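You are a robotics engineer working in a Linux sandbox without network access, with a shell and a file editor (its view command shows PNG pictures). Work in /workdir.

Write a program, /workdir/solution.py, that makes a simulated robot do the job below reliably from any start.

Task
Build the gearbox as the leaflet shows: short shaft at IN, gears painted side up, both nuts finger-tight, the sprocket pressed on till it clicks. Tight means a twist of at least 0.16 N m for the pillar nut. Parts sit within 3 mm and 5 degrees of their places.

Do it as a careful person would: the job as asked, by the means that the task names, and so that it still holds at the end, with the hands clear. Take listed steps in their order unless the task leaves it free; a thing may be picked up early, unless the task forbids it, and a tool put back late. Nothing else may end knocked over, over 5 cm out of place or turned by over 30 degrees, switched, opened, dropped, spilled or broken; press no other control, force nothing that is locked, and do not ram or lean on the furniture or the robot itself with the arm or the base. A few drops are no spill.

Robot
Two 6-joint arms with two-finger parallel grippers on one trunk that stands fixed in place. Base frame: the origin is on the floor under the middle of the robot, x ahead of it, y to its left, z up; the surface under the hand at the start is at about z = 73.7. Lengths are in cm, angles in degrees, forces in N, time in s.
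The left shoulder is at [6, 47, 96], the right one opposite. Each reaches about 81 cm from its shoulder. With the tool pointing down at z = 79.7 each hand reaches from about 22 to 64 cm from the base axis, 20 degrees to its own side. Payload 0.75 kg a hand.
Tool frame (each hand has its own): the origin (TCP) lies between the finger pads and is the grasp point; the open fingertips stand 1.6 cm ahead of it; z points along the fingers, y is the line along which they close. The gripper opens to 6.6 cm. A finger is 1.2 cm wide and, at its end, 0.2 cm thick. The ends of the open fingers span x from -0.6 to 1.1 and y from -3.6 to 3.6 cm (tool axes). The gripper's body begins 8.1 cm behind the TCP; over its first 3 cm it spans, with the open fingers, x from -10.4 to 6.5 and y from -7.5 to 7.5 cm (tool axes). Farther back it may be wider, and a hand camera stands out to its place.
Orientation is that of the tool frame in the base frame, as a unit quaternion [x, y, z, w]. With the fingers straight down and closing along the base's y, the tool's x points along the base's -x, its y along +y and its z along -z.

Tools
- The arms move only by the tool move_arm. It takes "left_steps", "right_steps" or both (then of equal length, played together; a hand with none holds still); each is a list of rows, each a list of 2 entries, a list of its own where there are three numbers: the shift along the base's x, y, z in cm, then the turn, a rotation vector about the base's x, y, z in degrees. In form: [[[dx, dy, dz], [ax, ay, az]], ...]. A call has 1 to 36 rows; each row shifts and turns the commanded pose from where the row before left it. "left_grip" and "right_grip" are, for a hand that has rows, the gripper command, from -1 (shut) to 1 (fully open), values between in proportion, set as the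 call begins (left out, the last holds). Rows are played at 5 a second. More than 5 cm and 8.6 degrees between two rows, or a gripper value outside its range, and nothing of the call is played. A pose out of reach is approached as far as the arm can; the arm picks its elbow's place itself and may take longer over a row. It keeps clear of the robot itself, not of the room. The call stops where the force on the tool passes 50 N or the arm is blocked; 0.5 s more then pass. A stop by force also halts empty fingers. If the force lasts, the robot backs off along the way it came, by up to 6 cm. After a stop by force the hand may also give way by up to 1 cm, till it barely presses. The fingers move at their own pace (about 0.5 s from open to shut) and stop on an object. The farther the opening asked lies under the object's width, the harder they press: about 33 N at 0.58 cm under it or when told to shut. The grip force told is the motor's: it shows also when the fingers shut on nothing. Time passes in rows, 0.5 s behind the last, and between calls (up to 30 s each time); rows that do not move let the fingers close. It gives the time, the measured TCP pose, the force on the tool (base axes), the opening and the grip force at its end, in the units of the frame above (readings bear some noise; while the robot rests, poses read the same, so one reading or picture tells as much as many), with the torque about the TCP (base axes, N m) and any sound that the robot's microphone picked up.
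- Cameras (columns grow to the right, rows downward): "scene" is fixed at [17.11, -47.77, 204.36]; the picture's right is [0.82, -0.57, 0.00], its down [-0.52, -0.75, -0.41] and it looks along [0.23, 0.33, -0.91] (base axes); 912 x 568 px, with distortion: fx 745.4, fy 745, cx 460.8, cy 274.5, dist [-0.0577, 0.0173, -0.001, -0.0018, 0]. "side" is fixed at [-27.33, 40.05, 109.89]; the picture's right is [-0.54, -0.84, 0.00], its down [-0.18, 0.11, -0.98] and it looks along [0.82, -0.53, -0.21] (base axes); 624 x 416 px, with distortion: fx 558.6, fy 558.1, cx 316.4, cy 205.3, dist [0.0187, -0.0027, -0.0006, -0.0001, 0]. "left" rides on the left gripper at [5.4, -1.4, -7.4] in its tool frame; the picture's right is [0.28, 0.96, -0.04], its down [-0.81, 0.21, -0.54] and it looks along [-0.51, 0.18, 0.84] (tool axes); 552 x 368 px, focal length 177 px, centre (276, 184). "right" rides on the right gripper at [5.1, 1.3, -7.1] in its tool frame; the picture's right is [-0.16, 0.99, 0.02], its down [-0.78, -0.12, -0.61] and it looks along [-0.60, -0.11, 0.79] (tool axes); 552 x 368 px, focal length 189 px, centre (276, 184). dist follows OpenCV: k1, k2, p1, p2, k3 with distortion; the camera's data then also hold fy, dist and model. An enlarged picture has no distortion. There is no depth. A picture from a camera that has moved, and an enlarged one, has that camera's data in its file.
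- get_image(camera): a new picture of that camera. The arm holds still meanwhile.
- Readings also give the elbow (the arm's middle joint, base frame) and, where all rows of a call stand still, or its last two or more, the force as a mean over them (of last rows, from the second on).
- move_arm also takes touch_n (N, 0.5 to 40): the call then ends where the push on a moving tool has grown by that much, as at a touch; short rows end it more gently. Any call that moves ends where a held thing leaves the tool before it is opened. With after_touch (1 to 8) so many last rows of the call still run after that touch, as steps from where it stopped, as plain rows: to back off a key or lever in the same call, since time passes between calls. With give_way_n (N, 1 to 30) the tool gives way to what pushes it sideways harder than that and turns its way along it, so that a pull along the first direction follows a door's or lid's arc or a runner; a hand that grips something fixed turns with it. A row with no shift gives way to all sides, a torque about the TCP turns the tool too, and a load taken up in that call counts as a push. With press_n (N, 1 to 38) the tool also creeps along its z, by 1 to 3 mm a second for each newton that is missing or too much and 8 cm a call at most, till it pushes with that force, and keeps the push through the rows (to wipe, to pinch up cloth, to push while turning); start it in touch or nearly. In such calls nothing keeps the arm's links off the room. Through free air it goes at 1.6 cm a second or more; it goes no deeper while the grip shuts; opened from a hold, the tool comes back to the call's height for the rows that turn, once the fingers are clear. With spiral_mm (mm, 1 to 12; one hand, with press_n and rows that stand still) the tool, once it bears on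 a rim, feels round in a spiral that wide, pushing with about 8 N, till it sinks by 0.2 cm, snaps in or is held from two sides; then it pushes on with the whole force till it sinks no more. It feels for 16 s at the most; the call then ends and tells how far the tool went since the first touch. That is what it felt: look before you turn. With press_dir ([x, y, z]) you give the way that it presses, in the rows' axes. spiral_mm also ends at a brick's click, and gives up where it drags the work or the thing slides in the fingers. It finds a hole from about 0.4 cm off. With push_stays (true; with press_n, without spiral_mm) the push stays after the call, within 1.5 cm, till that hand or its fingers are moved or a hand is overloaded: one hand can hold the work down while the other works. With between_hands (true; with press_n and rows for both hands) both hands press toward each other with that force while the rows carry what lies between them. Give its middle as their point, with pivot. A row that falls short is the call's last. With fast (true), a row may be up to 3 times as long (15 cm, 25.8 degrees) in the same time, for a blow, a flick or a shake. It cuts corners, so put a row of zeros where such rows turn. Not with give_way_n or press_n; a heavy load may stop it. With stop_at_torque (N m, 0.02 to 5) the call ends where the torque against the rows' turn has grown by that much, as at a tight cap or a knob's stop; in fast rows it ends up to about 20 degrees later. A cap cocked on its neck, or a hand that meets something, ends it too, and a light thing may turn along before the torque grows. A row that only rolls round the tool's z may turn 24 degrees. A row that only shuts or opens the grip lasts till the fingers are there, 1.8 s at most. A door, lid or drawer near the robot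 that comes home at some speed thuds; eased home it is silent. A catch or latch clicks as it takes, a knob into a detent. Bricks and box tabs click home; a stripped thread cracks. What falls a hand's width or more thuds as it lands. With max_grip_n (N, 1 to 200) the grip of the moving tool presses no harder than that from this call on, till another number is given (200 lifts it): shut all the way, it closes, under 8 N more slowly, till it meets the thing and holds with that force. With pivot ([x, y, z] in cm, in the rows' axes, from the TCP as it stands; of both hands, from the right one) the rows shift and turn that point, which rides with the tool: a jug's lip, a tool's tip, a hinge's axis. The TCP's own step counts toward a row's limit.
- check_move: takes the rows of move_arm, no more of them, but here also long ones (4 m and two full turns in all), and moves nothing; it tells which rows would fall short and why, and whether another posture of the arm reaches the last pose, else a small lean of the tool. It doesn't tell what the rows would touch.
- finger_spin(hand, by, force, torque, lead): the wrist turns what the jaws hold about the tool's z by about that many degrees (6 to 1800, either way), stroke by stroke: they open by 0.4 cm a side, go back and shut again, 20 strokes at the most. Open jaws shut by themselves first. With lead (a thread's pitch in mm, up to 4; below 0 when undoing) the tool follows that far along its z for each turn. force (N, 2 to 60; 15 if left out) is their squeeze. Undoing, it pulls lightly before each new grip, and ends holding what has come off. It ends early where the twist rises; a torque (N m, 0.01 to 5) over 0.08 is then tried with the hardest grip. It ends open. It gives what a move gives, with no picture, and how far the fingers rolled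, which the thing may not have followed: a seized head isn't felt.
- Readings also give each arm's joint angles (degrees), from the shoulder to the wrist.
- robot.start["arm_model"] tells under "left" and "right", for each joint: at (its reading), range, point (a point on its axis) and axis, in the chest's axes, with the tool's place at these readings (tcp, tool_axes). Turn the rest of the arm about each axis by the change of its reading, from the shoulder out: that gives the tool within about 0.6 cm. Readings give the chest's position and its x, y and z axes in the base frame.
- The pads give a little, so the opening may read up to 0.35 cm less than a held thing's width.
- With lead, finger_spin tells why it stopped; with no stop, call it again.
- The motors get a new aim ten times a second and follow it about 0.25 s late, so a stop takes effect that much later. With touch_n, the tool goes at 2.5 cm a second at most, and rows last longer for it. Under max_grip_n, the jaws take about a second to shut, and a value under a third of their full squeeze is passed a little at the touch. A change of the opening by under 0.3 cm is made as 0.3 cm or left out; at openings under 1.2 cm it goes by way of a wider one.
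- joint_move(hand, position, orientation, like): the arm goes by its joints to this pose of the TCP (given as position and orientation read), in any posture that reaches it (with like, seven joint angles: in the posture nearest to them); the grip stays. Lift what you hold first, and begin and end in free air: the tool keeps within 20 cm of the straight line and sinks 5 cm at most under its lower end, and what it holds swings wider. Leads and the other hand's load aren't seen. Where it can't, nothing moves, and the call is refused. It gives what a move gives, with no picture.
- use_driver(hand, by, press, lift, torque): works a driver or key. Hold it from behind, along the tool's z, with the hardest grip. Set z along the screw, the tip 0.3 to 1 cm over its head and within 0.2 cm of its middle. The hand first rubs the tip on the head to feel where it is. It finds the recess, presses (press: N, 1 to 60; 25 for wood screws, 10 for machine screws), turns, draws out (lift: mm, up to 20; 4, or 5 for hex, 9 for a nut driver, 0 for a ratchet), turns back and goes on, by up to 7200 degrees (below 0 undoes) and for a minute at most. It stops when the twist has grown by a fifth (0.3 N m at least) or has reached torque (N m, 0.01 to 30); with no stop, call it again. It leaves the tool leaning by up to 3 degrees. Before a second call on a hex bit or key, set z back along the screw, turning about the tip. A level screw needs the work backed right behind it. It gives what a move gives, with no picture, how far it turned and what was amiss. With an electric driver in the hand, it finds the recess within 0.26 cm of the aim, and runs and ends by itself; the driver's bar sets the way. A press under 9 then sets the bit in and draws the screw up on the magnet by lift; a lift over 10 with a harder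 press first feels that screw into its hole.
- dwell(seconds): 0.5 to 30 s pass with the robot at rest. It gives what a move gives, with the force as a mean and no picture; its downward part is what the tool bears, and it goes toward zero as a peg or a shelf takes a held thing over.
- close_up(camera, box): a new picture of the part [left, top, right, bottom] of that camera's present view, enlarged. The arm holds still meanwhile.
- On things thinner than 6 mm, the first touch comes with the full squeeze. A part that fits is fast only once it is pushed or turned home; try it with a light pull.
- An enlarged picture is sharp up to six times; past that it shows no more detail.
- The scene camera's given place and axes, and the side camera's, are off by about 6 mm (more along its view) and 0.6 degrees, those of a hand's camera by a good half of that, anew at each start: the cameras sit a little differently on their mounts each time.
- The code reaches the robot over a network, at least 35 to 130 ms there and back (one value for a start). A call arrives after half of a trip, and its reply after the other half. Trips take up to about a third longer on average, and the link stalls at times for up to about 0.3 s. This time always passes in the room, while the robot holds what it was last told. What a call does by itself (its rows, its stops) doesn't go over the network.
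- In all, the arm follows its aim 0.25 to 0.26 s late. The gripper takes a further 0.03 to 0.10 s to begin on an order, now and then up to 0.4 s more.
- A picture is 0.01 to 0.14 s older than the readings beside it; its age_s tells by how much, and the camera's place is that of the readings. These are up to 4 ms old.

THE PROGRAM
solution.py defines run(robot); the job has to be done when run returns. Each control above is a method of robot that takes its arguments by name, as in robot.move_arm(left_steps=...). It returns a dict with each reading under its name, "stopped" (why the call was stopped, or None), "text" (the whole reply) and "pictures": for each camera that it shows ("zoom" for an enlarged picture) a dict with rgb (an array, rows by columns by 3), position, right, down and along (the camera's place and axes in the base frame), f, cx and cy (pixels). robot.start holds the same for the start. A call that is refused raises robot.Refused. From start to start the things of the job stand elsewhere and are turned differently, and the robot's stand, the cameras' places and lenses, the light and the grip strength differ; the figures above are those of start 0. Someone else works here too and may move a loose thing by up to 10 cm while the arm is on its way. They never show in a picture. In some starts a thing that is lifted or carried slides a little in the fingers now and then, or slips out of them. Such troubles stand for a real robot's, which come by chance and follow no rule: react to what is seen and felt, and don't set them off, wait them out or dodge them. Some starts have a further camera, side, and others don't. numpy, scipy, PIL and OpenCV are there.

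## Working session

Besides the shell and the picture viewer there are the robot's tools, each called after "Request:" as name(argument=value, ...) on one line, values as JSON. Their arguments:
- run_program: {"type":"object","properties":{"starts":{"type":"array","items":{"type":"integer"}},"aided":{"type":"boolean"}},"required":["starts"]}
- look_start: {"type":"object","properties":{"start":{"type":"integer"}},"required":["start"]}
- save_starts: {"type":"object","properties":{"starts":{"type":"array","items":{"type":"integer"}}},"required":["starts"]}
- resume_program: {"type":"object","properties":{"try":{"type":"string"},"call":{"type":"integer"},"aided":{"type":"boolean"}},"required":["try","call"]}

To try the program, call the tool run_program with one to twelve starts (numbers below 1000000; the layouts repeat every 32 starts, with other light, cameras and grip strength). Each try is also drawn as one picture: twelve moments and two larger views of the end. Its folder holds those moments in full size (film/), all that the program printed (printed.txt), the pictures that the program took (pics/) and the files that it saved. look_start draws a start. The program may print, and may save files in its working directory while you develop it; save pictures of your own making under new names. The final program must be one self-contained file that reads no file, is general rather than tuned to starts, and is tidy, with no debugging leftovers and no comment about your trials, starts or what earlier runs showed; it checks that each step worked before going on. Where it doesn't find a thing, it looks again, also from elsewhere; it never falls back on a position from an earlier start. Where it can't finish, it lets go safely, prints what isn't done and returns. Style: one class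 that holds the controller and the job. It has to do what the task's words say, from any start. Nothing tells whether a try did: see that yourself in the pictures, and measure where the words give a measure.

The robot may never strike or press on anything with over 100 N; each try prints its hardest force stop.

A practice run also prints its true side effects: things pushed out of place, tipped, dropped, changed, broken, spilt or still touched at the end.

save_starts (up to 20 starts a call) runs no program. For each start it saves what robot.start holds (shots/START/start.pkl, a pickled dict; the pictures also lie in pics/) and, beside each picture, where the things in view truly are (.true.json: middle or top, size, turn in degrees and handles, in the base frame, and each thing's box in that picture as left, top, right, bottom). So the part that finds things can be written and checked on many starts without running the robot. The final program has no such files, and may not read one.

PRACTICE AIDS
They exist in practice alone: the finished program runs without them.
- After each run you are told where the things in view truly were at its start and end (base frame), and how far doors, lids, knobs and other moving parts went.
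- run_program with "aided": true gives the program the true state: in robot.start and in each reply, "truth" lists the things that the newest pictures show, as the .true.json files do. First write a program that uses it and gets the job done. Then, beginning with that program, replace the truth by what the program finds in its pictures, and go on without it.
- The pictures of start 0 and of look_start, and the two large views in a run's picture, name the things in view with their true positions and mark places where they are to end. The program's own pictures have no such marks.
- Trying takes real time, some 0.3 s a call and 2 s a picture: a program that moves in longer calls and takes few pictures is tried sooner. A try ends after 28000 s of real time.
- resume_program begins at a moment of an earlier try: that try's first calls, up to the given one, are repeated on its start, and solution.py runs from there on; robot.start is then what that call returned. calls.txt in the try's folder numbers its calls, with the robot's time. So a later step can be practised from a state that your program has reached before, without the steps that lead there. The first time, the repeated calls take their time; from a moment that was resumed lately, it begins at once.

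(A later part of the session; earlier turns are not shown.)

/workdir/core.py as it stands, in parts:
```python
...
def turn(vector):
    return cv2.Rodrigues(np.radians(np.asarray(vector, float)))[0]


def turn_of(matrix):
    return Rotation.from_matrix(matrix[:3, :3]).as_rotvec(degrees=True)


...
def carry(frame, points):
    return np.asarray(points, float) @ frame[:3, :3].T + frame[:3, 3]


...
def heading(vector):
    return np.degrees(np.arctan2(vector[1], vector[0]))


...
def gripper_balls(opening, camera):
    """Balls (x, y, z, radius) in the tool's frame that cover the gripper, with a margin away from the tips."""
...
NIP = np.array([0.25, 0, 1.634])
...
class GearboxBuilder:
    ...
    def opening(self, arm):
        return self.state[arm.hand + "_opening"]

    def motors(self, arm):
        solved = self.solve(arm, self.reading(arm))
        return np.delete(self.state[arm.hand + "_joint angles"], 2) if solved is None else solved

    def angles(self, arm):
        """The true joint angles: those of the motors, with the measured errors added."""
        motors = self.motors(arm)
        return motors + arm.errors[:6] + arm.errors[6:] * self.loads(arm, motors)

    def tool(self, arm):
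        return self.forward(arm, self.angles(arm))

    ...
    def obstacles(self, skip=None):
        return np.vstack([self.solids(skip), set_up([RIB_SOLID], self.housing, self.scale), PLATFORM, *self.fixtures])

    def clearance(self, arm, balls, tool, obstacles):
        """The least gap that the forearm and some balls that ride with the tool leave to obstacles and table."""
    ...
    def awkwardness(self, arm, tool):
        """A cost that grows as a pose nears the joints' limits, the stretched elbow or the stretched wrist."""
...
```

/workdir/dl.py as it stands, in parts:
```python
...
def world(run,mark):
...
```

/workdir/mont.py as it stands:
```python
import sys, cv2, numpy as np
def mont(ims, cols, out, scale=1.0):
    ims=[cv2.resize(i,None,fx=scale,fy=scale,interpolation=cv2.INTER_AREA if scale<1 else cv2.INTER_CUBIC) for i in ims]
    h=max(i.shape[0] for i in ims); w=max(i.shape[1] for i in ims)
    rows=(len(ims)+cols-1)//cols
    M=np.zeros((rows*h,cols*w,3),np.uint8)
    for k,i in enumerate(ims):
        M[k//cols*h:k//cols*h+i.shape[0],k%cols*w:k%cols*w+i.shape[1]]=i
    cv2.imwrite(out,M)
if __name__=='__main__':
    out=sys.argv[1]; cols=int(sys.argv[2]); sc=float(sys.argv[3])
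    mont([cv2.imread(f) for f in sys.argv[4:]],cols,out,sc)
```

```bash
cd /workdir && cat src/70_job.py src/99_tail.py; cat build.py; ls dev; cat sum.sh show.sh
```

```text
    # ------------------------------------------------------------------ the job

    def inspect(self, part):
        """Looks at a part's seat from above; gives how far over it the part stands, or None."""
        seat = self.seat_of(part)
        arm = self.busy
        if arm is None or length((self.camera(arm) - seat)[:2, 3]) > 5:
            arm = self.peer(carry(self.housing, part.seat * [1, 1, 0]), 14)
        else:
            self.set_grip(arm, 6.6)
        height = self.height_over_seat(arm, part)
        if height is not None:
            part.frame, part.stage = raised(self.seat_of(part), max(height, 0)), "fitted"
        return height

    def bring(self, part):
        """Takes a loose part, or its twin if that is handier, and puts it on its seat."""
        twins = [twin for twin in self.parts if twin.name == part.name and twin.stage == "loose" and twin.frame is not None]
        if not twins:
            raise Setback(f"the {part.name} is nowhere to be seen")
        plans = []
        for twin in twins:
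            part.frame, twin.frame = twin.frame, part.frame
            plans.append(self.plan_for(part, part.frame))
            part.frame, twin.frame = twin.frame, part.frame
        plan, twin = min(zip(plans, twins), key=lambda option: option[0].cost)
        part.frame, twin.frame = twin.frame, part.frame
        if plan.cost > AWKWARD and part.shape != "shaft":
            self.relay(part)
            plan = self.plan_for(part, part.frame)
        if plan.cost == np.inf:
            raise Setback(f"the {part.name} is out of reach")
        self.note("=====", part.name, plan.arm.hand, plan.lean, "%.1f" % plan.cost)
        self.take(part, plan)
        self.clicked = False
        self.lower(plan.arm, self.thread_on(plan.arm, plan.lean))

    def reseat(self, part):
        """Grips a part that stands too high on its seat and presses it down."""
        plan = self.choose(part, part.frame, part.frame, 3.0)
        if plan.cost == np.inf:
            raise Setback(f"the {part.name} is stuck out of reach")
        arm = plan.arm
        self.reach_for(arm, self.aloft(arm, plan.grasp), grip=part.width * self.scale + 1.2)
        self.pinch(arm, part, plan.grasp)
        self.lower(arm, self.tool_for(arm, self.seat_of(part), heading(plan.grasp[:3, 0])))

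    def tamp(self, part):
        """Presses a push fit home with the fingertips, one on each side of the shaft."""
        straddle = Record(**{**vars(part), "width": 1.7, "nip": part.height + 0.4})
        plan = self.choose(straddle, part.frame, part.frame, 3.0)
        if plan.cost == np.inf:
            raise Setback(f"the {part.name} is stuck out of reach")
        arm = plan.arm
        self.reach_for(arm, self.aloft(arm, plan.grasp), grip=6.6)
        self.look(arm, part.frame[:3, 3], 6)
        touching = pose(carry(part.frame, UP * part.height * self.scale) - carry(plan.grasp, HEEL)) @ plan.grasp
        arm.hold = inverse(touching) @ part.frame
        self.slide_to(arm, raised(touching, 2.4), grip=straddle.width * self.scale)
        self.settle_at(arm, raised(touching, 2.4), 0.15, 0.4)
        self.slide_to(arm, touching, 0.3, free=False)
        self.press_home(arm, part, self.seat_of(part) @ inverse(arm.hold), range(7, 32, 3))
        self.withdraw(arm)

    def secure(self, part):
        """Checks that a part is on its seat and makes it fast; tells whether it is done."""
        height = self.inspect(part)
        if height is None:
            part.frame, part.stage = None, "loose"
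            raise Setback(f"the {part.name} is not on its seat")
        if part.shape == "nut":
            twist, height = self.tighten(part), self.inspect(part)
            return twist >= TIGHT and height is not None and height < 0.22
        if height < 0.2 and (self.clicked or part.shape != "sprocket"):
            return True
        if part.shape in ("bearing", "sprocket"):
            self.tamp(part)
        else:
            self.reseat(part)
        return False

    def make_safe(self):
        """Puts down what the working hand holds and draws the hand clear."""
        arm = self.busy
        if arm is None:
            return
        if arm.held and self.opening(arm) < 0.5:
            arm.held.frame, arm.held.stage, arm.held = None, "loose", None
        if not arm.held and self.state[arm.hand + "_grip_force"] > 3:
            self.set_grip(arm, self.opening(arm) + 0.8)
        self.withdraw(arm)
        if arm.held:
            self.set_down(arm, arm.held.frame, np.degrees(np.arccos(-arm.hold[2, 2])))

    def install(self, part):
        trouble = None
        for _ in range(7):
            try:
                if trouble:
                    self.make_safe()
                    if part.stage == "loose":
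                        self.survey(self.scan())
                    trouble = None
                if part.stage == "loose" and (part.frame is not None or self.inspect(part) is None):
                    self.bring(part)
                if self.secure(part):
                    return
            except (Setback, self.robot.Refused) as setback:
                trouble = setback
                self.note("SETBACK", setback)
        raise Setback(trouble or f"the {part.name} won't go home")

    def prepare(self):
        """Finds the housing, calibrates the arms on it, and finds the parts."""
        self.find_housing()
        views = self.scan()
        self.able = [arm for arm in self.arms[::-1]
                     if length(self.housing[:3, 3] - arm.shoulder) < 92 and self.calibrate(arm)]
        if not self.able:
            raise Setback("the hand cameras don't find the housing")
        self.align_scene(views)
        for beside in (0, -60):
            self.find_leaflet(views[0], beside)
        self.find_holder(views)
        self.survey(views)
        self.fetch_early()

    def fetch_early(self):
        """Moves to the front those parts that the growing gearbox would put out of reach."""
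        for index, part in enumerate(self.parts):
            if part.shape == "shaft" or part.frame is None or length((part.frame - self.housing)[:2, 3]) > 16:
                continue
            self.fixtures.append(np.vstack([set_up(each.solids, self.seat_of(each), self.scale)
                                            for each in self.parts[:index]]))
            gain = self.choose(part, part.frame, part.frame, 3.0, relay=True).cost - 2 * AWKWARD
            self.fixtures.pop()
            if gain > 0 and gain > self.choose(part, part.frame, part.frame, 3.0, relay=True).cost:
                try:
                    self.relay(part)
                except (Setback, self.robot.Refused) as setback:
                    self.note("SETBACK", setback)
                    self.make_safe()

    def build(self):
        todo = list(self.parts)
        try:
            self.prepare()
            while todo:
                self.install(todo[0])
                todo.pop(0)
        except (Setback, self.robot.Refused) as setback:
            print(f"Stopped, as {setback}. Not done: {', '.join(part.name for part in todo)}.")
        try:
            self.make_safe()
            if self.busy:
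                self.travel(self.busy, WAITING)
        except (Setback, self.robot.Refused) as setback:
            print(f"The hand could not be drawn clear, as {setback}.")

def run(robot):
    GearboxBuilder(robot).build()
import sys,glob,pickle,base64
fs=sorted(glob.glob('/workdir/src/*.py')); extra=''
if len(sys.argv)>1: fs=fs[:-1]+['/workdir/dev/dev.py',f'/workdir/dev/{sys.argv[1]}.py']
if len(sys.argv)>2:
    d=glob.glob('/workdir/runs/'+sys.argv[2]+('' if 'start' in sys.argv[2] else '*'))[0]; n,b=pickle.load(open(d+'/marks.pkl','rb'))[sys.argv[3]]
    extra='SNAPN=%d\nSNAP=%r\nFIRST=%s\n'%(n,base64.b64encode(b),sys.argv[4] if len(sys.argv)>4 else sys.argv[3][1:] if sys.argv[3][1:].isdigit() else 0); print('resume',d,'call',n)
open('/workdir/solution.py','w').write(''.join(open(f).read() for f in fs)+extra)
open('/workdir/core.py','w').write(''.join(open(f).read() for f in sorted(glob.glob('/workdir/src/*.py'))))
collect.py
dev.py
fall.py
fingers.py
full.py
nut1.py
nut2.py
nut3.py
nut4.py
phys1.py
spr1.py
stiff.py
#!/bin/bash
for d in /workdir/runs/$1*; do echo "## $(basename $d) $(grep 'MARK end' $d/out.txt) $(cat $d/printed.txt|cut -c1-400)"; awk '/MARK p/{p=$4} /SETBACK|relay|REPLY|anchor ref|no holder/{ if ($0 ~ /torque grew|heard: snap/ || ($0 ~ /SETBACK stopped/)) next; print "  ",p,$0}' $d/out.txt | sed 's/; the commanded pose is now the measured one//' | cut -c1-150 | head -${2:-12}; done
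#!/bin/bash
# show.sh RUNPREFIX [grep -v pattern]
for d in /workdir/runs/$1*; do echo "## $d"; cat $d/printed.txt; grep -Ev " (${2:-learn|housing|travel|mount}) " $d/out.txt | sed 's/  */ /g; s/\[ /[/g; s/ \]/]/g' | cut -c1-170; done
```

```bash
cd /workdir && sed -n 55,128p src/45_sight.py
```

```text
        """Matches the housing in the pictures and refines the housing's pose, its scale and the arm's errors."""
        model = self.model_of(housing_edges, (), self.housing, self.solids(stages=("fitted",)))
        guess = inverse(self.camera(arm)) @ self.housing
        if rough:
            guess = self.search(views[:1], model, guess, 2.7, 3.5, 12.5, 0.2, np.arange(-9, 10, 1.5))[0].frame
        fit = fit_edges(views[:1], model, guess, [1, 1, 1, 4, 4, 4], (8, 6, 4, 3) if rough else (5, 4, 3))
        fit = fit_edges(views, model, fit.frame, [1, 1, 1, 4, 4, 4], (3, 2))
        self.note("housing", arm.hand, "%.2f" % fit.support, fit.count, (inverse(guess) @ fit.frame)[:3, 3], turn_of(inverse(guess) @ fit.frame))
        if fit.count > 200 and fit.support <= 0.6 and not rough:
            return self.sight_housing(arm, views, rough=True)
        return fit.count > 70 and fit.support > 0.6 and self.learn(arm, fit)

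    def learn(self, arm, fit):
        """One step of a Kalman filter over the housing's pose, the kit's scale and the joints' errors."""
        motors = self.motors(arm)
        loads = self.loads(arm, motors)
        own = slice(5, 17) if arm.side > 0 else slice(17, 29)

        def mismatch(change, wobble=np.zeros(6)):
            errors = arm.errors + change[own]
            tool = self.forward(arm, motors + errors[:6] + errors[6:] * loads) @ pose(wobble[:3], turn(wobble[3:]))
            expected = inverse(tool @ arm.mount) @ pose(change[:3]) @ self.housing @ about_z(change[3])
            expected[:3, 3] /= 1 + change[4] / self.scale
            gap = inverse(fit.frame) @ expected
            return np.r_[gap[:3, 3], turn_of(gap)]

        change = np.zeros(len(self.doubt))
        for _ in range(2):
            gap = mismatch(change)
            slopes = np.array([mismatch(change + nudge) - gap for nudge in 1e-4 * np.eye(len(change))]).T / 1e-4
            shake = np.array([mismatch(change, wobble) - gap for wobble in np.diag([0.025] * 3 + [0.1] * 3)]).T
            expected = slopes @ self.doubt @ slopes.T + shake @ shake.T + 4 * fit.spread
            gain = self.doubt @ slopes.T @ np.linalg.inv(expected)
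            gap -= slopes @ change
            change = -gain @ gap
        self.note("learn", "%.1f" % (gap @ np.linalg.solve(expected, gap)), self.housing[:3, 3], "%.4f" % self.scale)
        if gap @ np.linalg.solve(expected, gap) > 150:
            return False
        self.doubt = self.doubt - gain @ expected @ gain.T
        self.doubt[own, own] += np.diag([0.0001] * 3 + [0.0004] * 3 + [0] * 6)
        self.housing = pose(change[:3]) @ self.housing @ about_z(change[3])
        self.scale += change[4]
        for each, errors in zip(self.arms, change[5:].reshape(2, -1)):
            each.errors = each.errors + errors
        return True

    @staticmethod
    def search(views, model, frame, level, reach, size, step, yaws=(0,)):
        """Slides a model over the plane that it stands on."""
        return matches(plan_of(views, frame @ pose(UP * level), reach + size, step), model, level, reach, yaws)

    def colour_of(self, views, part, frame):
        """The colour of a part's upper face, if it stands at a pose in the camera's frame."""
        points = carry(frame, circle(*part.face)[:, :3] * self.scale)
        colours = np.vstack([sample(view.image, project(view, points))[visible(view, points)] for view in views])
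        return np.median(colours, 0) if len(colours) else np.zeros(3)

    def judge(self, views, part, found):
        """Marks down the matches of a part that have another colour."""
        for match in found:
            match.score *= 1 if paint_of(self.colour_of(views, part, match.frame)) == part.paint else 0.45
        return sorted(found, key=lambda match: -match.score)

    def calibrate(self, arm):
        """Looks at the housing from several postures to learn the arm's errors."""
        outward = heading(self.housing[:3, 3] - arm.shoulder)
        mounted, sightings = False, 0
        for toward, lean, x, y, z in ((-35, 30, -6, 6, 16), (-75, 35, -9, 3, 20), (-25, 25, 2, 8, 15),
                                      (-30, 40, -5, -6, 15), (30, 30, -2, 0, 15), (70, 35, -8, 8, 18),
                                      (-50, 30, -4, 10, 17), (-20, 35, -8, 0, 17), (-60, 25, 0, 4, 16)):
            place = carry(self.housing, [x, arm.side * y, 0])
            tool = self.hover(arm, leaning(place, outward + arm.side * toward, lean), z)
            if sightings >= 6 or self.awkwardness(arm, tool) == np.inf:
                continue
```

```bash
cd /workdir && cat dev/dev.py dev/full.py dev/fall.py; cat dl.py ed.py t34.py
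```

```text
import pickle, time, traceback
np.set_printoptions(precision=2, suppress=True, linewidth=200)
KEEP=('housing','scale','doubt','fixtures','scene','clutter','clicked')
NM={'bearing':'ball bearing','plate':'bearing plate','nut':'pillar nut','sprocket':'chain sprocket'}
class Dev(GearboxBuilder):
    def __init__(s, robot):
        s.log=[]; s.marks={}; s.n=0; s.npic=0; s.tag=''; s.out=open('out.txt','w'); s.things=robot.start.get('truth',[]); s.t0=time.time()
        if 'SNAP' in globals():
            s.n=SNAPN
            for c in('left','right','scene'):
                s.n+=1; robot.start['pictures'][c]=robot.get_image(camera=c)['pictures'][c]; s.log.append(dict(pic=s.npic,name='get_image',wall=0,args={})); s.npic+=1
        super().__init__(robot)
    def say(s,*a): print(s.n,'p%d'%s.npic,*['%.2f'%v if isinstance(v,(float,np.floating)) else v for v in a if v is not None],file=s.out); s.out.flush()
    note=say
    def call(s,name,**k):
        c=time.process_time(); t=time.time(); s.n+=1; r=super().call(name,**k)
        if r.get('truth'): s.things=r['truth']
        e=dict(n=s.n,cpu=c,wall=time.time()-t,name=name,args=k,tag=s.tag,truth=r.get('truth'),state={a:b for a,b in s.state.items() if a not in('pictures','truth','arm_model')})
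        if r.get('pictures'): e['pic']=s.npic; s.npic+=1; e['snap']=s.snapshot() if name=='get_image' else None
        extra=[l for l in r['text'].split('\n') if not l.startswith(('left','right','chest','time_s','taken','stop')) and 'times; it has' not in l]
        if extra or r['stopped']: s.say('REPLY',r['stopped'],extra)
        s.log.append(e); return r
    def snapshot(s):
        return pickle.dumps(dict(arms=[{k:v for k,v in vars(a).items() if k not in('held','lens')}|{'held':[i for i,p in enumerate(s.parts) if p is a.held]} for a in s.arms],parts=[(p.frame,p.stage) for p in s.parts],rest={k:getattr(s,k) for k in KEEP},able=[i for i,a in enumerate(s.arms) if any(a is b for b in s.able)],busy=[i for i,a in enumerate(s.arms) if a is s.busy]))
    def mark(s,name): s.marks[name]=(s.n,s.snapshot()); s.say('MARK',name,'t=%d'%s.state['time_s'])
    def restore(s):
        import base64; d=pickle.loads(base64.b64decode(SNAP)); vars(s).update(d['rest']); s.busy=s.arms[d['busy'][0]] if d['busy'] else None; s.able=[s.arms[i] for i in d['able'][::-1]]
        for a,b in zip(s.arms,d['arms']): vars(a).update(b); a.held=s.parts[a.held[0]] if a.held else None
        for p,b in zip(s.parts,d['parts']): p.frame,p.stage=b[:2]
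    def thing(s,name,near=None):
        c=[t for t in s.things if t['name']==name]
        if not c: return None
        return c[0] if near is None else min(c,key=lambda t:length(np.array(t['centre'][:len(near)])-near))
    def truly(s,part,F):
        P=carry(F,UP*part.height*s.scale/2); t=s.thing(NM.get(part.name,part.name),P)
        return t and 'TRUE %s y%d t%d'%(np.round(t['centre']-P,1),t['yaw'],t['tilt'])
    def install(s,part):
        s.mark('p%d'%[p is part for p in s.parts].index(True)); super().install(part)
    def make_safe(s):
        s.mark('safe%d'%s.n); super().make_safe()
    def tighten(s,nut):
        s.mark('t%d'%[p is nut for p in s.parts].index(True)); r=super().tighten(nut); s.say('TWIST',r); return r
    def save(s):
        st={a:b for a,b in s.robot.start.items() if a!='pictures'}; s.mark('end')
        pickle.dump(s.marks,open('marks.pkl','wb')); pickle.dump((st,s.log),open('log.pkl','wb')); s.say('wall',time.time()-s.t0,'cpu',time.process_time(),{n:round(sum(e['wall'] for e in s.log if e['name']==n)) for n in {e['name'] for e in s.log}})
def run(robot):
    x=Dev(robot)
    try:
        if 'SNAP' in globals():
            x.restore(); x.prepare=lambda:None; first=FIRST; inst=x.install
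            x.install=lambda p: inst(p) if [q is p for q in x.parts].index(True)>=first else None
        x.build(); x.call('get_image',camera='scene')
    except Exception: traceback.print_exc()
    x.save()
def run(robot):
    x=Dev(robot)
    try:
        x.prepare(); x.mark('p0'); k=int(abs(x.state['right_position'][0]*100))%2
        for i,roll,drop in ((11,-90,.4),(12,-125,5.5),(13,-115,3.6),(2,-115,3.6),(4,-115,3.6),(6,-115,3.6),(8,-90,1.1),(0,-90,-5.6),(1,-60,0)):
            p=x.parts[i]
            try:
                p.roll,p.leans=roll,(44,38)
                small=variant(x.parts[3],frame=None) if i<2 else p
                spots=([] if i<2 else [p.frame])+x.free_spots(small)[:48:6]
                plan=None
                for s in spots:
                    plan=x.choose(p,p.frame,raised(s,drop),3.0)
                    if plan.cost<8: break
                x.say('=====',p.name,plan and plan.cost)
                if not plan or plan.cost>8: p.roll,p.leans=0,STANDING.leans; continue
                x.take(p,plan); arm=plan.arm
                tool=x.best_grasp(arm,p,plan.end,plan.lean+roll,3.0,.6)[1]
                x.reach_for(arm,x.aloft(arm,tool)); x.slide_to(arm,raised(tool,1.5),1.5); x.slide_to(arm,raised(tool,-.2),.3,free=False)
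                x.say('before',x.truly(p,s),x.miss(arm,tool))
                x.let_go(arm,s,'loose'); x.say('after',x.truly(p,s))
                t=x.thing(NM.get(p.name,p.name),s[:3,3]); c=np.array(t['centre']); c[2]=s[2,3]
                if length(c-s[:3,3])>20: continue
                p.frame=pose(c); a=x.peer(c,14); x.views_of(a,c+UP,7 if i<2 else x.size_of(p)+2.3); x.say('PEER',p.name,x.thing(NM.get(p.name,p.name),c))
            except Setback as e:
                x.say('SETBACK',e); vars(p).update(vars(p.guises[0])); x.make_safe()
        x.say('SCAN'); x.scan(); x.mark('fallen')
    except Exception: traceback.print_exc()
    x.save()
# offline helpers
import json,glob,pickle,numpy as np,cv2,os
from scipy.spatial.transform import Rotation as Rot
np.set_printoptions(precision=2,suppress=True,linewidth=200)
def start(s): return pickle.load(open(f'/workdir/shots/{s}/start.pkl','rb'))
def truth(s):
    T={}
    for c in ['scene','left','right','side']:
        try: j=json.load(open(f'/workdir/shots/{s}/pics/000_{c}.true.json'))
        except: continue
        for t in j['things']: T[(t['name'],tuple(t['centre']))]=t
    return list(T.values())
def loadpic(f):
    p=json.load(open(f[:-4]+'.json')); p['rgb']=cv2.imread(f)[:,:,::-1].copy()
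    for k in('position','right','down','along'): p[k]=np.array(p[k])
    return p
def proj(p,P):
    d=np.asarray(P,float)-p['position']; z=d@p['along']; x=d@p['right']/z; y=d@p['down']/z
    if 'dist' in p:
        k1,k2,p1,p2,k3=p['dist']; r=x*x+y*y; k=1+k1*r+k2*r*r+k3*r**3
        x,y=x*k+2*p1*x*y+p2*(r+2*x*x),y*k+p1*(r+2*y*y)+2*p2*x*y
    return np.stack([p['cx']+p['f']*x,p['cy']+p.get('fy',p['f'])*y],-1)
def ortho(p,x0,x1,y0,y1,z,res):
    xs=np.arange(x1,x0,-res); ys=np.arange(y1,y0,-res)
    X,Y=np.meshgrid(xs,ys,indexing='ij'); uv=proj(p,np.stack([X,Y,0*X+z],-1)).astype(np.float32)-0.5
    return cv2.remap(p['rgb'],uv[...,0],uv[...,1],cv2.INTER_LINEAR)
def plot(series,out,W=1400,H=130,names=None):
    M=np.full((H*len(series),W,3),255,np.uint8)
    for k,S in enumerate(series):
        S=np.atleast_2d(np.array(S,float)); lo,hi=np.nanmin(S),np.nanmax(S)
        for s,c in zip(S,[(200,0,0),(0,0,200),(0,150,0),(0,0,0)]):
            P=np.stack([np.linspace(60,W-5,len(s)),H*k+H-8-(s-lo)/(hi-lo+1e-9)*(H-16)],1).astype(np.int32)
            cv2.polylines(M,[P],False,c,1,cv2.LINE_AA)
            for p in P: cv2.circle(M,tuple(map(int,p)),2,c,-1)
        cv2.putText(M,'%.2f'%hi,(2,H*k+14),0,.4,(0,0,0)); cv2.putText(M,'%.2f'%lo,(2,H*k+H-5),0,.4,(0,0,0)); M[H*k]=150
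        if names: cv2.putText(M,names[k],(2,H*k+H//2),0,.45,(0,0,0))
    cv2.imwrite(out,M)
class Run:
    def __init__(s,d):
        s.d=d if os.path.exists(d) else glob.glob('/workdir/runs/'+d+'*')[0]
        s.start,s.log=pickle.load(open(s.d+'/log.pkl','rb'))
        s.files=sorted([f for f in glob.glob(s.d+'/pics/*.png') if not os.path.basename(f).startswith('000')],key=lambda f:int(os.path.basename(f).split('_')[0]))
        s.pe=[e for e in s.log if 'pic' in e]; s.files=s.files[-len(s.pe):]
    def pic(s,i): return loadpic(s.files[i])
from mont import mont
def overlay(view,rows,frame,k=1,img=None,col=(0,0,255)):
    import core
    if img is None: img=cv2.resize(np.clip(view.image[:,:,::-1],0,255).astype(np.uint8),None,fx=k,fy=k,interpolation=cv2.INTER_CUBIC)
    px,n,_=core.draw_model(view,rows,frame)
    for p in px: cv2.circle(img,tuple(int(v) for v in np.round(((p+.5)*k-.5)*16)),14,col,-1,cv2.LINE_AA,4)
    return img
def world(run,mark):
    import core
    r=Run(run); d=pickle.loads(pickle.load(open(r.d+'/marks.pkl','rb'))[mark][1])
    class R: pass
    f=lambda c:loadpic(sorted(glob.glob(r.d+f'/pics/*_{c}.png'))[0]); R.start=dict(r.start,pictures={c:f(c) for c in('left','right','scene')}); g=core.GearboxBuilder(R)
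    vars(g).update(d['rest']); g.able=[g.arms[i] for i in d.get('able',[0,1])[::-1]]
    for a,b in zip(g.arms,d['arms']): vars(a).update(b); a.held=g.parts[a.held[0]] if a.held else None
    for p,b in zip(g.parts,d['parts']): p.frame,p.stage=b[:2]
    def replay(i):
        g.k=i
        def call(name,**k):
            e=r.pe[g.k]; p=r.pic(g.k); g.k+=1; g.state=e['state']; return dict(pictures={c:p for c in('left','right','zoom','scene')})
        g.call=call; g.state=r.pe[i]['state']
    g.replay=replay; g.note=print
    return r,g
def at_pic(r,g,i,after=True):
    "builder state as it was just after (or before) the look that starts with picture i"
    e=next(x for x in r.pe[i+after:] if x.get('snap')); d=pickle.loads(e['snap']); vars(g).update(d['rest'])
    for a,b in zip(g.arms,d['arms']): vars(a).update(b); a.held=g.parts[a.held[0]] if a.held else None
    for p,b in zip(g.parts,d['parts']): p.frame,p.stage=b[:2]
    g.replay(i); return g.arms[r.pe[i]['args']['camera']=='right']
def sub(f,a,b,n=1):
    import glob; f=glob.glob('/workdir/src/'+f+'*')[0] if f[0].isdigit() else f
    s=open(f).read(); assert a in s,(f,a); open(f,'w').write(s.replace(a,b) if n==0 else s.replace(a,b,n))
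def meth(f,name,new):
    "replace a whole method or function"
    import glob,re; f=glob.glob('/workdir/src/'+f+'*')[0]; s=open(f).read()
    m=re.search(r'^( *)(@staticmethod\n *)?def '+name+r'\(',s,re.M); assert m,name
    e=re.compile(r'\n\n+(?= {0,%d}\S)'%len(m.group(1))).search(s,m.end()); end=e.start() if e else len(s.rstrip('\n'))
    open(f,'w').write(s[:m.start()]+new.strip('\n')+s[end:] if new.strip() else s[:m.start()]+s[end:].lstrip('\n'))
import dl,numpy as np,core,sys,cv2,time
from core import *
from t33 import peers
W={}; ims=[]
for d,i,n in peers():
    if d not in W: W[d]=dl.world(d,'fallen')
    r,g=W[d]; arm=dl.at_pic(r,g,i,False); c=g.camera(arm)[:3,3]
    p=min((p for p in g.parts if p.name==n),key=lambda p:length((p.frame[:3,3]-c)[:2])); L=[]; g.note=lambda *a:L.append(a) if a[0]=='spot' else 0
    for q in g.parts:
        vars(q).update(vars(q.guises[0]))
        if q is not p and q.shape=='shaft': q.frame=None
    t=time.time()
    try: g.spot(arm,p,4 if p.shape=='shaft' else 2,p.guises)
    except Setback as e: print(e)
    print(d[-2:],n,'->',p.roll,'|',*['%d: %s z%.1f;'%(l[2],l[3],l[6][2]) for l in L],'%.0f'%heading(p.frame[:3,1]),'%.0fs'%(time.time()-t))
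    v=view_of(r.pic(i+1)); F=inverse(g.camera(arm))@p.frame; im=dl.overlay(v,g.model_of(p.edges,p.solids)(inverse(F)[:3,3]),F,2)
    u=project(v,carry(F,g.outline(p)).mean(0))*2; k=int(2*v.focal[0]/F[2,3]*(5.3 if p.shape=='shaft' else 1.3*max(p.width/2,g.size_of(p.guises[0])))); ims.append((n,cv2.resize(cv2.getRectSubPix(im,(2*k,2*k),tuple(u)),(160,160),interpolation=cv2.INTER_AREA)))
ims=[a[1] for a in sorted(ims,key=lambda a:a[0][::-1])]; ims+=[ims[0]*0]*(-len(ims)%9); cv2.imwrite('tmp/a.png',np.vstack([np.hstack(ims[k:k+9]) for k in range(0,len(ims),9)]))
```

```bash
cd /workdir && grep -n -A14 "===== short shaft" runs/025_start37/out.txt | cut -c1-170; cat t32.py | head -30; ls runs/025_start37 runs/025_start37/film
```

```text
167:208 p87 ===== short shaft 2.79
168-208 p87 travel right 1 5.0 20
169-209 p87 travel left 1 5.0 31
170-212 p89 housing left 0.77 388 [-0.03 -0.01  0.03] [-0.16 -0.26  0.05]
171-212 p89 learn 1.3 [43.61 -0.8  73.92] 0.9963
172-212 p89 spot short shaft 0.83 0.88 115 [50.45 15.01 74.26] [-0.07 -0.05  0.02]
173-215 p91 housing left 0.79 281 [ 0.11 -0.15  0.03] [-0.21 -0.65  0.11]
174-215 p91 learn 2.9 [43.6  -0.79 73.93] 0.9961
175-215 p91 spot short shaft 0.85 0.83 102 [50.5  14.93 74.28] [ 0.04 -0.07  0.01]
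176-221 p91 SETBACK the fingers don't get down beside the short shaft
177-221 p91 MARK safe221 t=490
178-222 p91 ===== long shaft 0.87
179-223 p91 travel left 1 4.1 6
180-226 p93 housing left 0.76 333 [-0.07 -0.12 -0.03] [-0.09 -0.11 -0.1 ]
181-226 p93 learn 1.0 [43.6  -0.79 73.92] 0.9961
import dl,numpy as np,core,sys,cv2
from core import *
ims=[]
for s in (14,37,32,42):
    r,g=dl.world('runs/025_start%d'%s,'fallen'); i=max(i for i,e in enumerate(r.pe) if e['name']=='get_image' and e['args']['camera']=='scene')
    V=[view_of(r.pic(k)) for k in range(i,len(r.pe))]; P=plan_of(V,g.scene@pose((-4,-2,0.7)),(21,33),0.09)
    ims.append(np.clip(P.image[::-1,::-1,::-1],0,255).astype(np.uint8)); print(s,[ (e['n'],len(e['truth'] or [])) for e in r.log[::20]])
cv2.imwrite('tmp/a.png',np.vstack([np.hstack(ims[:2]),np.hstack(ims[2:])]))
runs/025_start37:
calls.txt
film
film.png
log.pkl
marks.pkl
out.txt
pics
printed.txt
solution.py

runs/025_start37/film:
00_0s.png
01_14s.png
02_53s.png
03_82s.png
04_111s.png
05_168s.png
06_216s.png
07_261s.png
08_337s.png
09_407s.png
10_518s.png
11_557s.png
```

```bash
cd /workdir && cat > t35.py <<'E'
import dl,sys,numpy as np,core
from core import *
r,g=dl.world(sys.argv[1],sys.argv[2]); arm=g.arms[sys.argv[3]=='right']; a,b=map(int,sys.argv[4:6])
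for e in r.log:
    if a<=e.get('n',0)<=b and e['name']=='move_arm':
        g.state=e['state']; T=g.tool(arm); B=gripper_balls(g.opening(arm),arm.mount[:3,3]); O=g.obstacles()
        gs=[g.clearance(arm,B[k:k+1],T,O) for k in range(len(B))]; k=int(np.argmin(gs))
        print(e['n'],carry(T,NIP),'hd %.0f lean %.0f'%(heading(T[:3,0]),np.degrees(np.arctan2(T[2,0],-T[2,2]))),g.state[arm.hand+'_contact_force'],g.opening(arm),'gap %.2f'%gs[k],B[k],np.sum([x[0] for x in e['args'].get(arm.hand+'_steps',[[[0,0,0]]])],0),g.motors(arm).round())
print(arm.bias)
E
python3 t35.py runs/025_start37 safe221 left 209 222; python3 t35.py runs/025_start14 safe78 left 68 79
```

```text
209 [ 37.49  45.83 108.19] hd -73 lean 20 [5.3, 0.0, 3.2] 6.6 gap 5.00 [  0.   0. -13.   4.] [0 0 0] [ -8. -25. 112.  17.  69.  99.]
210 [50.58 15.28 87.28] hd -89 lean 44 [-7.0, 3.6, 1.4] 6.6 gap 5.00 [  0.   0. -13.   4.] [ 14.44 -30.27 -20.75] [20. 33. 87. 54. 53. 81.]
213 [50.66 14.54 85.17] hd -35 lean 44 [-0.4, 2.6, 2.0] 2.35 gap 2.32 [-0.19 -1.16  1.63  0.  ] [-2.62 -2.2  -4.73] [ 35.  24. 108.  26.   2. 156.]
216 [50.48 14.5  85.02] hd -35 lean 43 [-1.7, 1.1, 1.5] 2.35 gap 2.15 [-0.19 -1.16  1.63  0.  ] [-0.08 -1.37 -0.36] [ 35.  24. 108.  30.   3. 151.]
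217 [50.42 14.2  84.03] hd -36 lean 44 [5.0, -2.6, -5.0] 2.35 gap 1.14 [-0.19 -1.25  1.63  0.  ] [ 0. -0. -0.] [ 35.  26. 108.  58.   2. 123.]
218 [50.4  14.18 84.14] hd -36 lean 44 [5.2, -2.8, -5.0] 2.35 gap 1.25 [-0.19 -1.33  1.63  0.  ] [-0.  0.  0.] [ 35.  26. 108.  60.   3. 121.]
219 [50.25 14.38 84.04] hd -35 lean 43 [5.5, -2.7, -3.7] 2.35 gap 1.15 [-0.19 -1.25  1.63  0.  ] [0. 0. 0.] [ 35.  26. 108.  55.   3. 126.]
220 [50.38 14.26 84.07] hd -36 lean 44 [6.7, -3.3, -5.7] 2.35 gap 1.18 [-0.19 -1.25  1.63  0.  ] [-0. -0.  0.] [ 35.  26. 108.  59.   3. 122.]
221 [50.8  13.85 82.89] hd -36 lean 45 [3.2, -3.1, -3.1] 2.35 gap 0.19 [-0.19 -1.16  1.63  0.  ] [ 0.    0.   -2.34] [ 35.  28. 108. 114.   2.  67.]
222 [49.8  14.13 89.16] hd -88 lean 47 [-1.3, -0.6, -5.2] 2.35 gap 5.00 [  0.   0. -13.   4.] [1.21 0.37 8.09] [21. 33. 84. 55. 58. 83.]
[-1.6 -1.6  1.6  1.6 -1.6  1.6]
68 [61.33 22.4  91.02] hd -60 lean 32 [-11.4, 3.2, -0.4] 6.6 gap 5.00 [  0.   0. -13.   4.] [2.6  2.3  1.17] [ 16.  36.  68.  29.  54. 122.]
71 [60.64 10.42 87.94] hd 66 lean -8 [-14.8, 9.7, -1.1] 6.6 gap 4.24 [-0.54 -3.91  0.63  0.05] [ -1.34 -13.54  -2.7 ] [ 33.  53.  39.   6.  65. -83.]
72 [59.45  5.24 87.42] hd -26 lean 24 [5.2, -4.3, 1.3] 6.6 gap 5.00 [  0.   0. -13.   4.] [-1.75 -4.92 -0.76] [  40.   60.   27.   -4.   68. -168.]
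75 [59.26  5.13 77.37] hd -27 lean 24 [-0.2, 0.6, 2.4] 2.22 gap 0.50 [-1.6  -3.11 -6.8   1.6 ] [  0.16   0.01 -10.55] [  40.   65.   37.   -4.   54. -166.]
78 [59.41  5.04 75.76] hd -27 lean 24 [0.2, 0.3, 9.7] 2.22 gap -0.50 [-1.63 -2.7  -9.2   1.7 ] [ 0.06  0.13 -2.69] [  40.   66.   37.   -5.   52. -166.]
79 [59.44  5.03 87.5 ] hd -27 lean 25 [2.6, -2.6, 1.3] 2.22 gap 5.00 [  0.   0. -13.   4.] [-0.05 -0.16 13.28] [  40.   60.   27.   -3.   68. -168.]
[ 0.04  0.29 -0.3  -0.13 -0.02  0.18]
```

```bash
cd /workdir && cat > t36.py <<'E'
import dl,sys,numpy as np,core
from core import *
r,g=dl.world('runs/025_start37','safe221'); arm=g.arms[0]
for e in r.log:
    if 210<=e.get('n',0)<=223 and e['name']=='move_arm':
        R=np.eye(3)
        for x in e['args']['left_steps']: R=turn(x[1])@R
        g.state=e['state']; print(e['n'],len(e['args']['left_steps']),turn_of(R),e['state']['left_joint angles'],g.angles(arm), g.awkwardness(arm,g.tool(arm)))
print(arm.errors,arm.limits)
E
python3 t36.py; grep -n "def take" -A22 runs/025_start37/solution.py | head -30; grep -n "def awkwardness" -A10 runs/025_start37/solution.py
```

```text
210 31 [-27.07  12.82 -27.02] [20.5, 33.3, 0.0, 86.6, 53.6, 53.1, 81.3] [20.52 33.48 86.46 51.88 54.98 81.91] 0.1388564531979439
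213 21 [ -2.05   6.67 102.52] [35.3, 24.5, 0.0, 108.0, 28.4, 2.3, 153.4] [ 35.38  24.6  107.81  24.08   4.01 156.55] inf
216 16 [ 2.75 -1.45 -2.31] [35.3, 24.5, 0.0, 108.0, 29.7, 2.8, 151.6] [ 35.31  24.65 107.83  28.21   4.59 151.84] inf
217 16 [0. 0. 0.] [35.1, 25.9, 0.0, 108.2, 61.6, 2.1, 119.3] [ 35.18  26.12 107.96  56.22   3.89 123.47] inf
218 16 [-0.  0.  0.] [35.0, 25.8, 0.0, 108.2, 63.7, 2.5, 117.0] [ 35.05  25.97 107.97  57.91   4.3  121.67] inf
219 16 [ 0. -0. -0.] [35.0, 25.6, 0.0, 108.4, 56.8, 2.6, 124.2] [ 35.    25.8  108.25  53.65   4.45 126.19] inf
220 16 [-0.  0. -0.] [34.9, 25.8, 0.0, 108.2, 59.4, 2.6, 121.5] [ 34.99  25.99 108.02  56.92   4.35 122.75] inf
221 16 [0.01 0.   0.02] [35.1, 28.2, 0.0, 108.0, 113.2, 2.0, 67.2] [ 35.14  28.34 107.86 111.71   3.78  67.66] inf
222 12 [ -1.4   -3.65 -53.29] [20.7, 33.2, 0.0, 84.5, 55.5, 58.0, 82.5] [20.75 33.43 84.28 53.78 59.83 83.31] 0.13500408658807792
[ 0.06  0.18  0.06 -1.81  1.78  0.59  0.   -0.01 -0.23 -0.27 -0.18  0.  ] [[-175.  175.]
 [-104.   70.]
 [   2.  178.]
 [-175.  175.]
 [-105.  126.]
 [-175.  175.]]
1183:    def take(self, part, plan):
1184-        """Picks a part up.  A tool that leans backward has its camera underneath, so it looks from above first."""
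1185-        arm, sighted = plan.arm, plan.lean > 0
1186-        if sighted:
1187-            self.reach_for(arm, self.aloft(arm, plan.grasp), grip=6.6)
1188-        else:
1189-            self.peer(part.frame[:3, 3], 14, [arm])
1190-        self.spot(arm, part, 2.0)
1191-        cost, grasp = self.best_grasp(arm, part, part.frame, plan.lean, 3.0, 1.2)
1192-        plan.grasp = grasp if cost < np.inf else plan.grasp
1193-        if not sighted:
1194-            self.reach_for(arm, self.aloft(arm, plan.grasp))
1195-        opening = part.width * self.scale + (1.2 if cost < AWKWARD else 0.8)
1196-        self.slide_to(arm, raised(self.grasp_for(part, plan), 2.6), 1.5, grip=opening)
1197-        if sighted:
1198-            self.spot(arm, part, 0.6)
1199-        self.pinch(arm, part, self.grasp_for(part, plan))
1200-        self.slide_to(arm, raised(self.grasp_for(part, plan), 3), 0.5, free=False)
1201-        if sighted and not part.roll:
1202-            self.look_at_held(arm)
1203-        self.slide_to(arm, self.aloft(arm, self.tool(arm)), 1.5)
1204-        if plan.roll:
1205-            vars(part).update(vars(part.guises[0]))
1030:    def awkwardness(self, arm, tool):
1031-        """A cost that grows as a pose nears the joints' limits, the stretched elbow or the stretched wrist."""
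1032-        angles = self.solve(arm, tool)
1033-        if angles is None:
1034-            return np.inf
1035-        motors = angles - arm.errors[:6]
1036-        least = np.maximum(arm.limits[:, 0], [-180, -180, 22, -150, 10, -180])
1037-        room = np.r_[motors - least, arm.limits[:, 1] - motors]
1038-        return np.inf if room.min() < 2.5 else np.sum((8 / room) ** 2) + 0.6 * (angles[5] < 0)
1039-
1040-    def rate(self, arm, tools, balls, obstacles):
```

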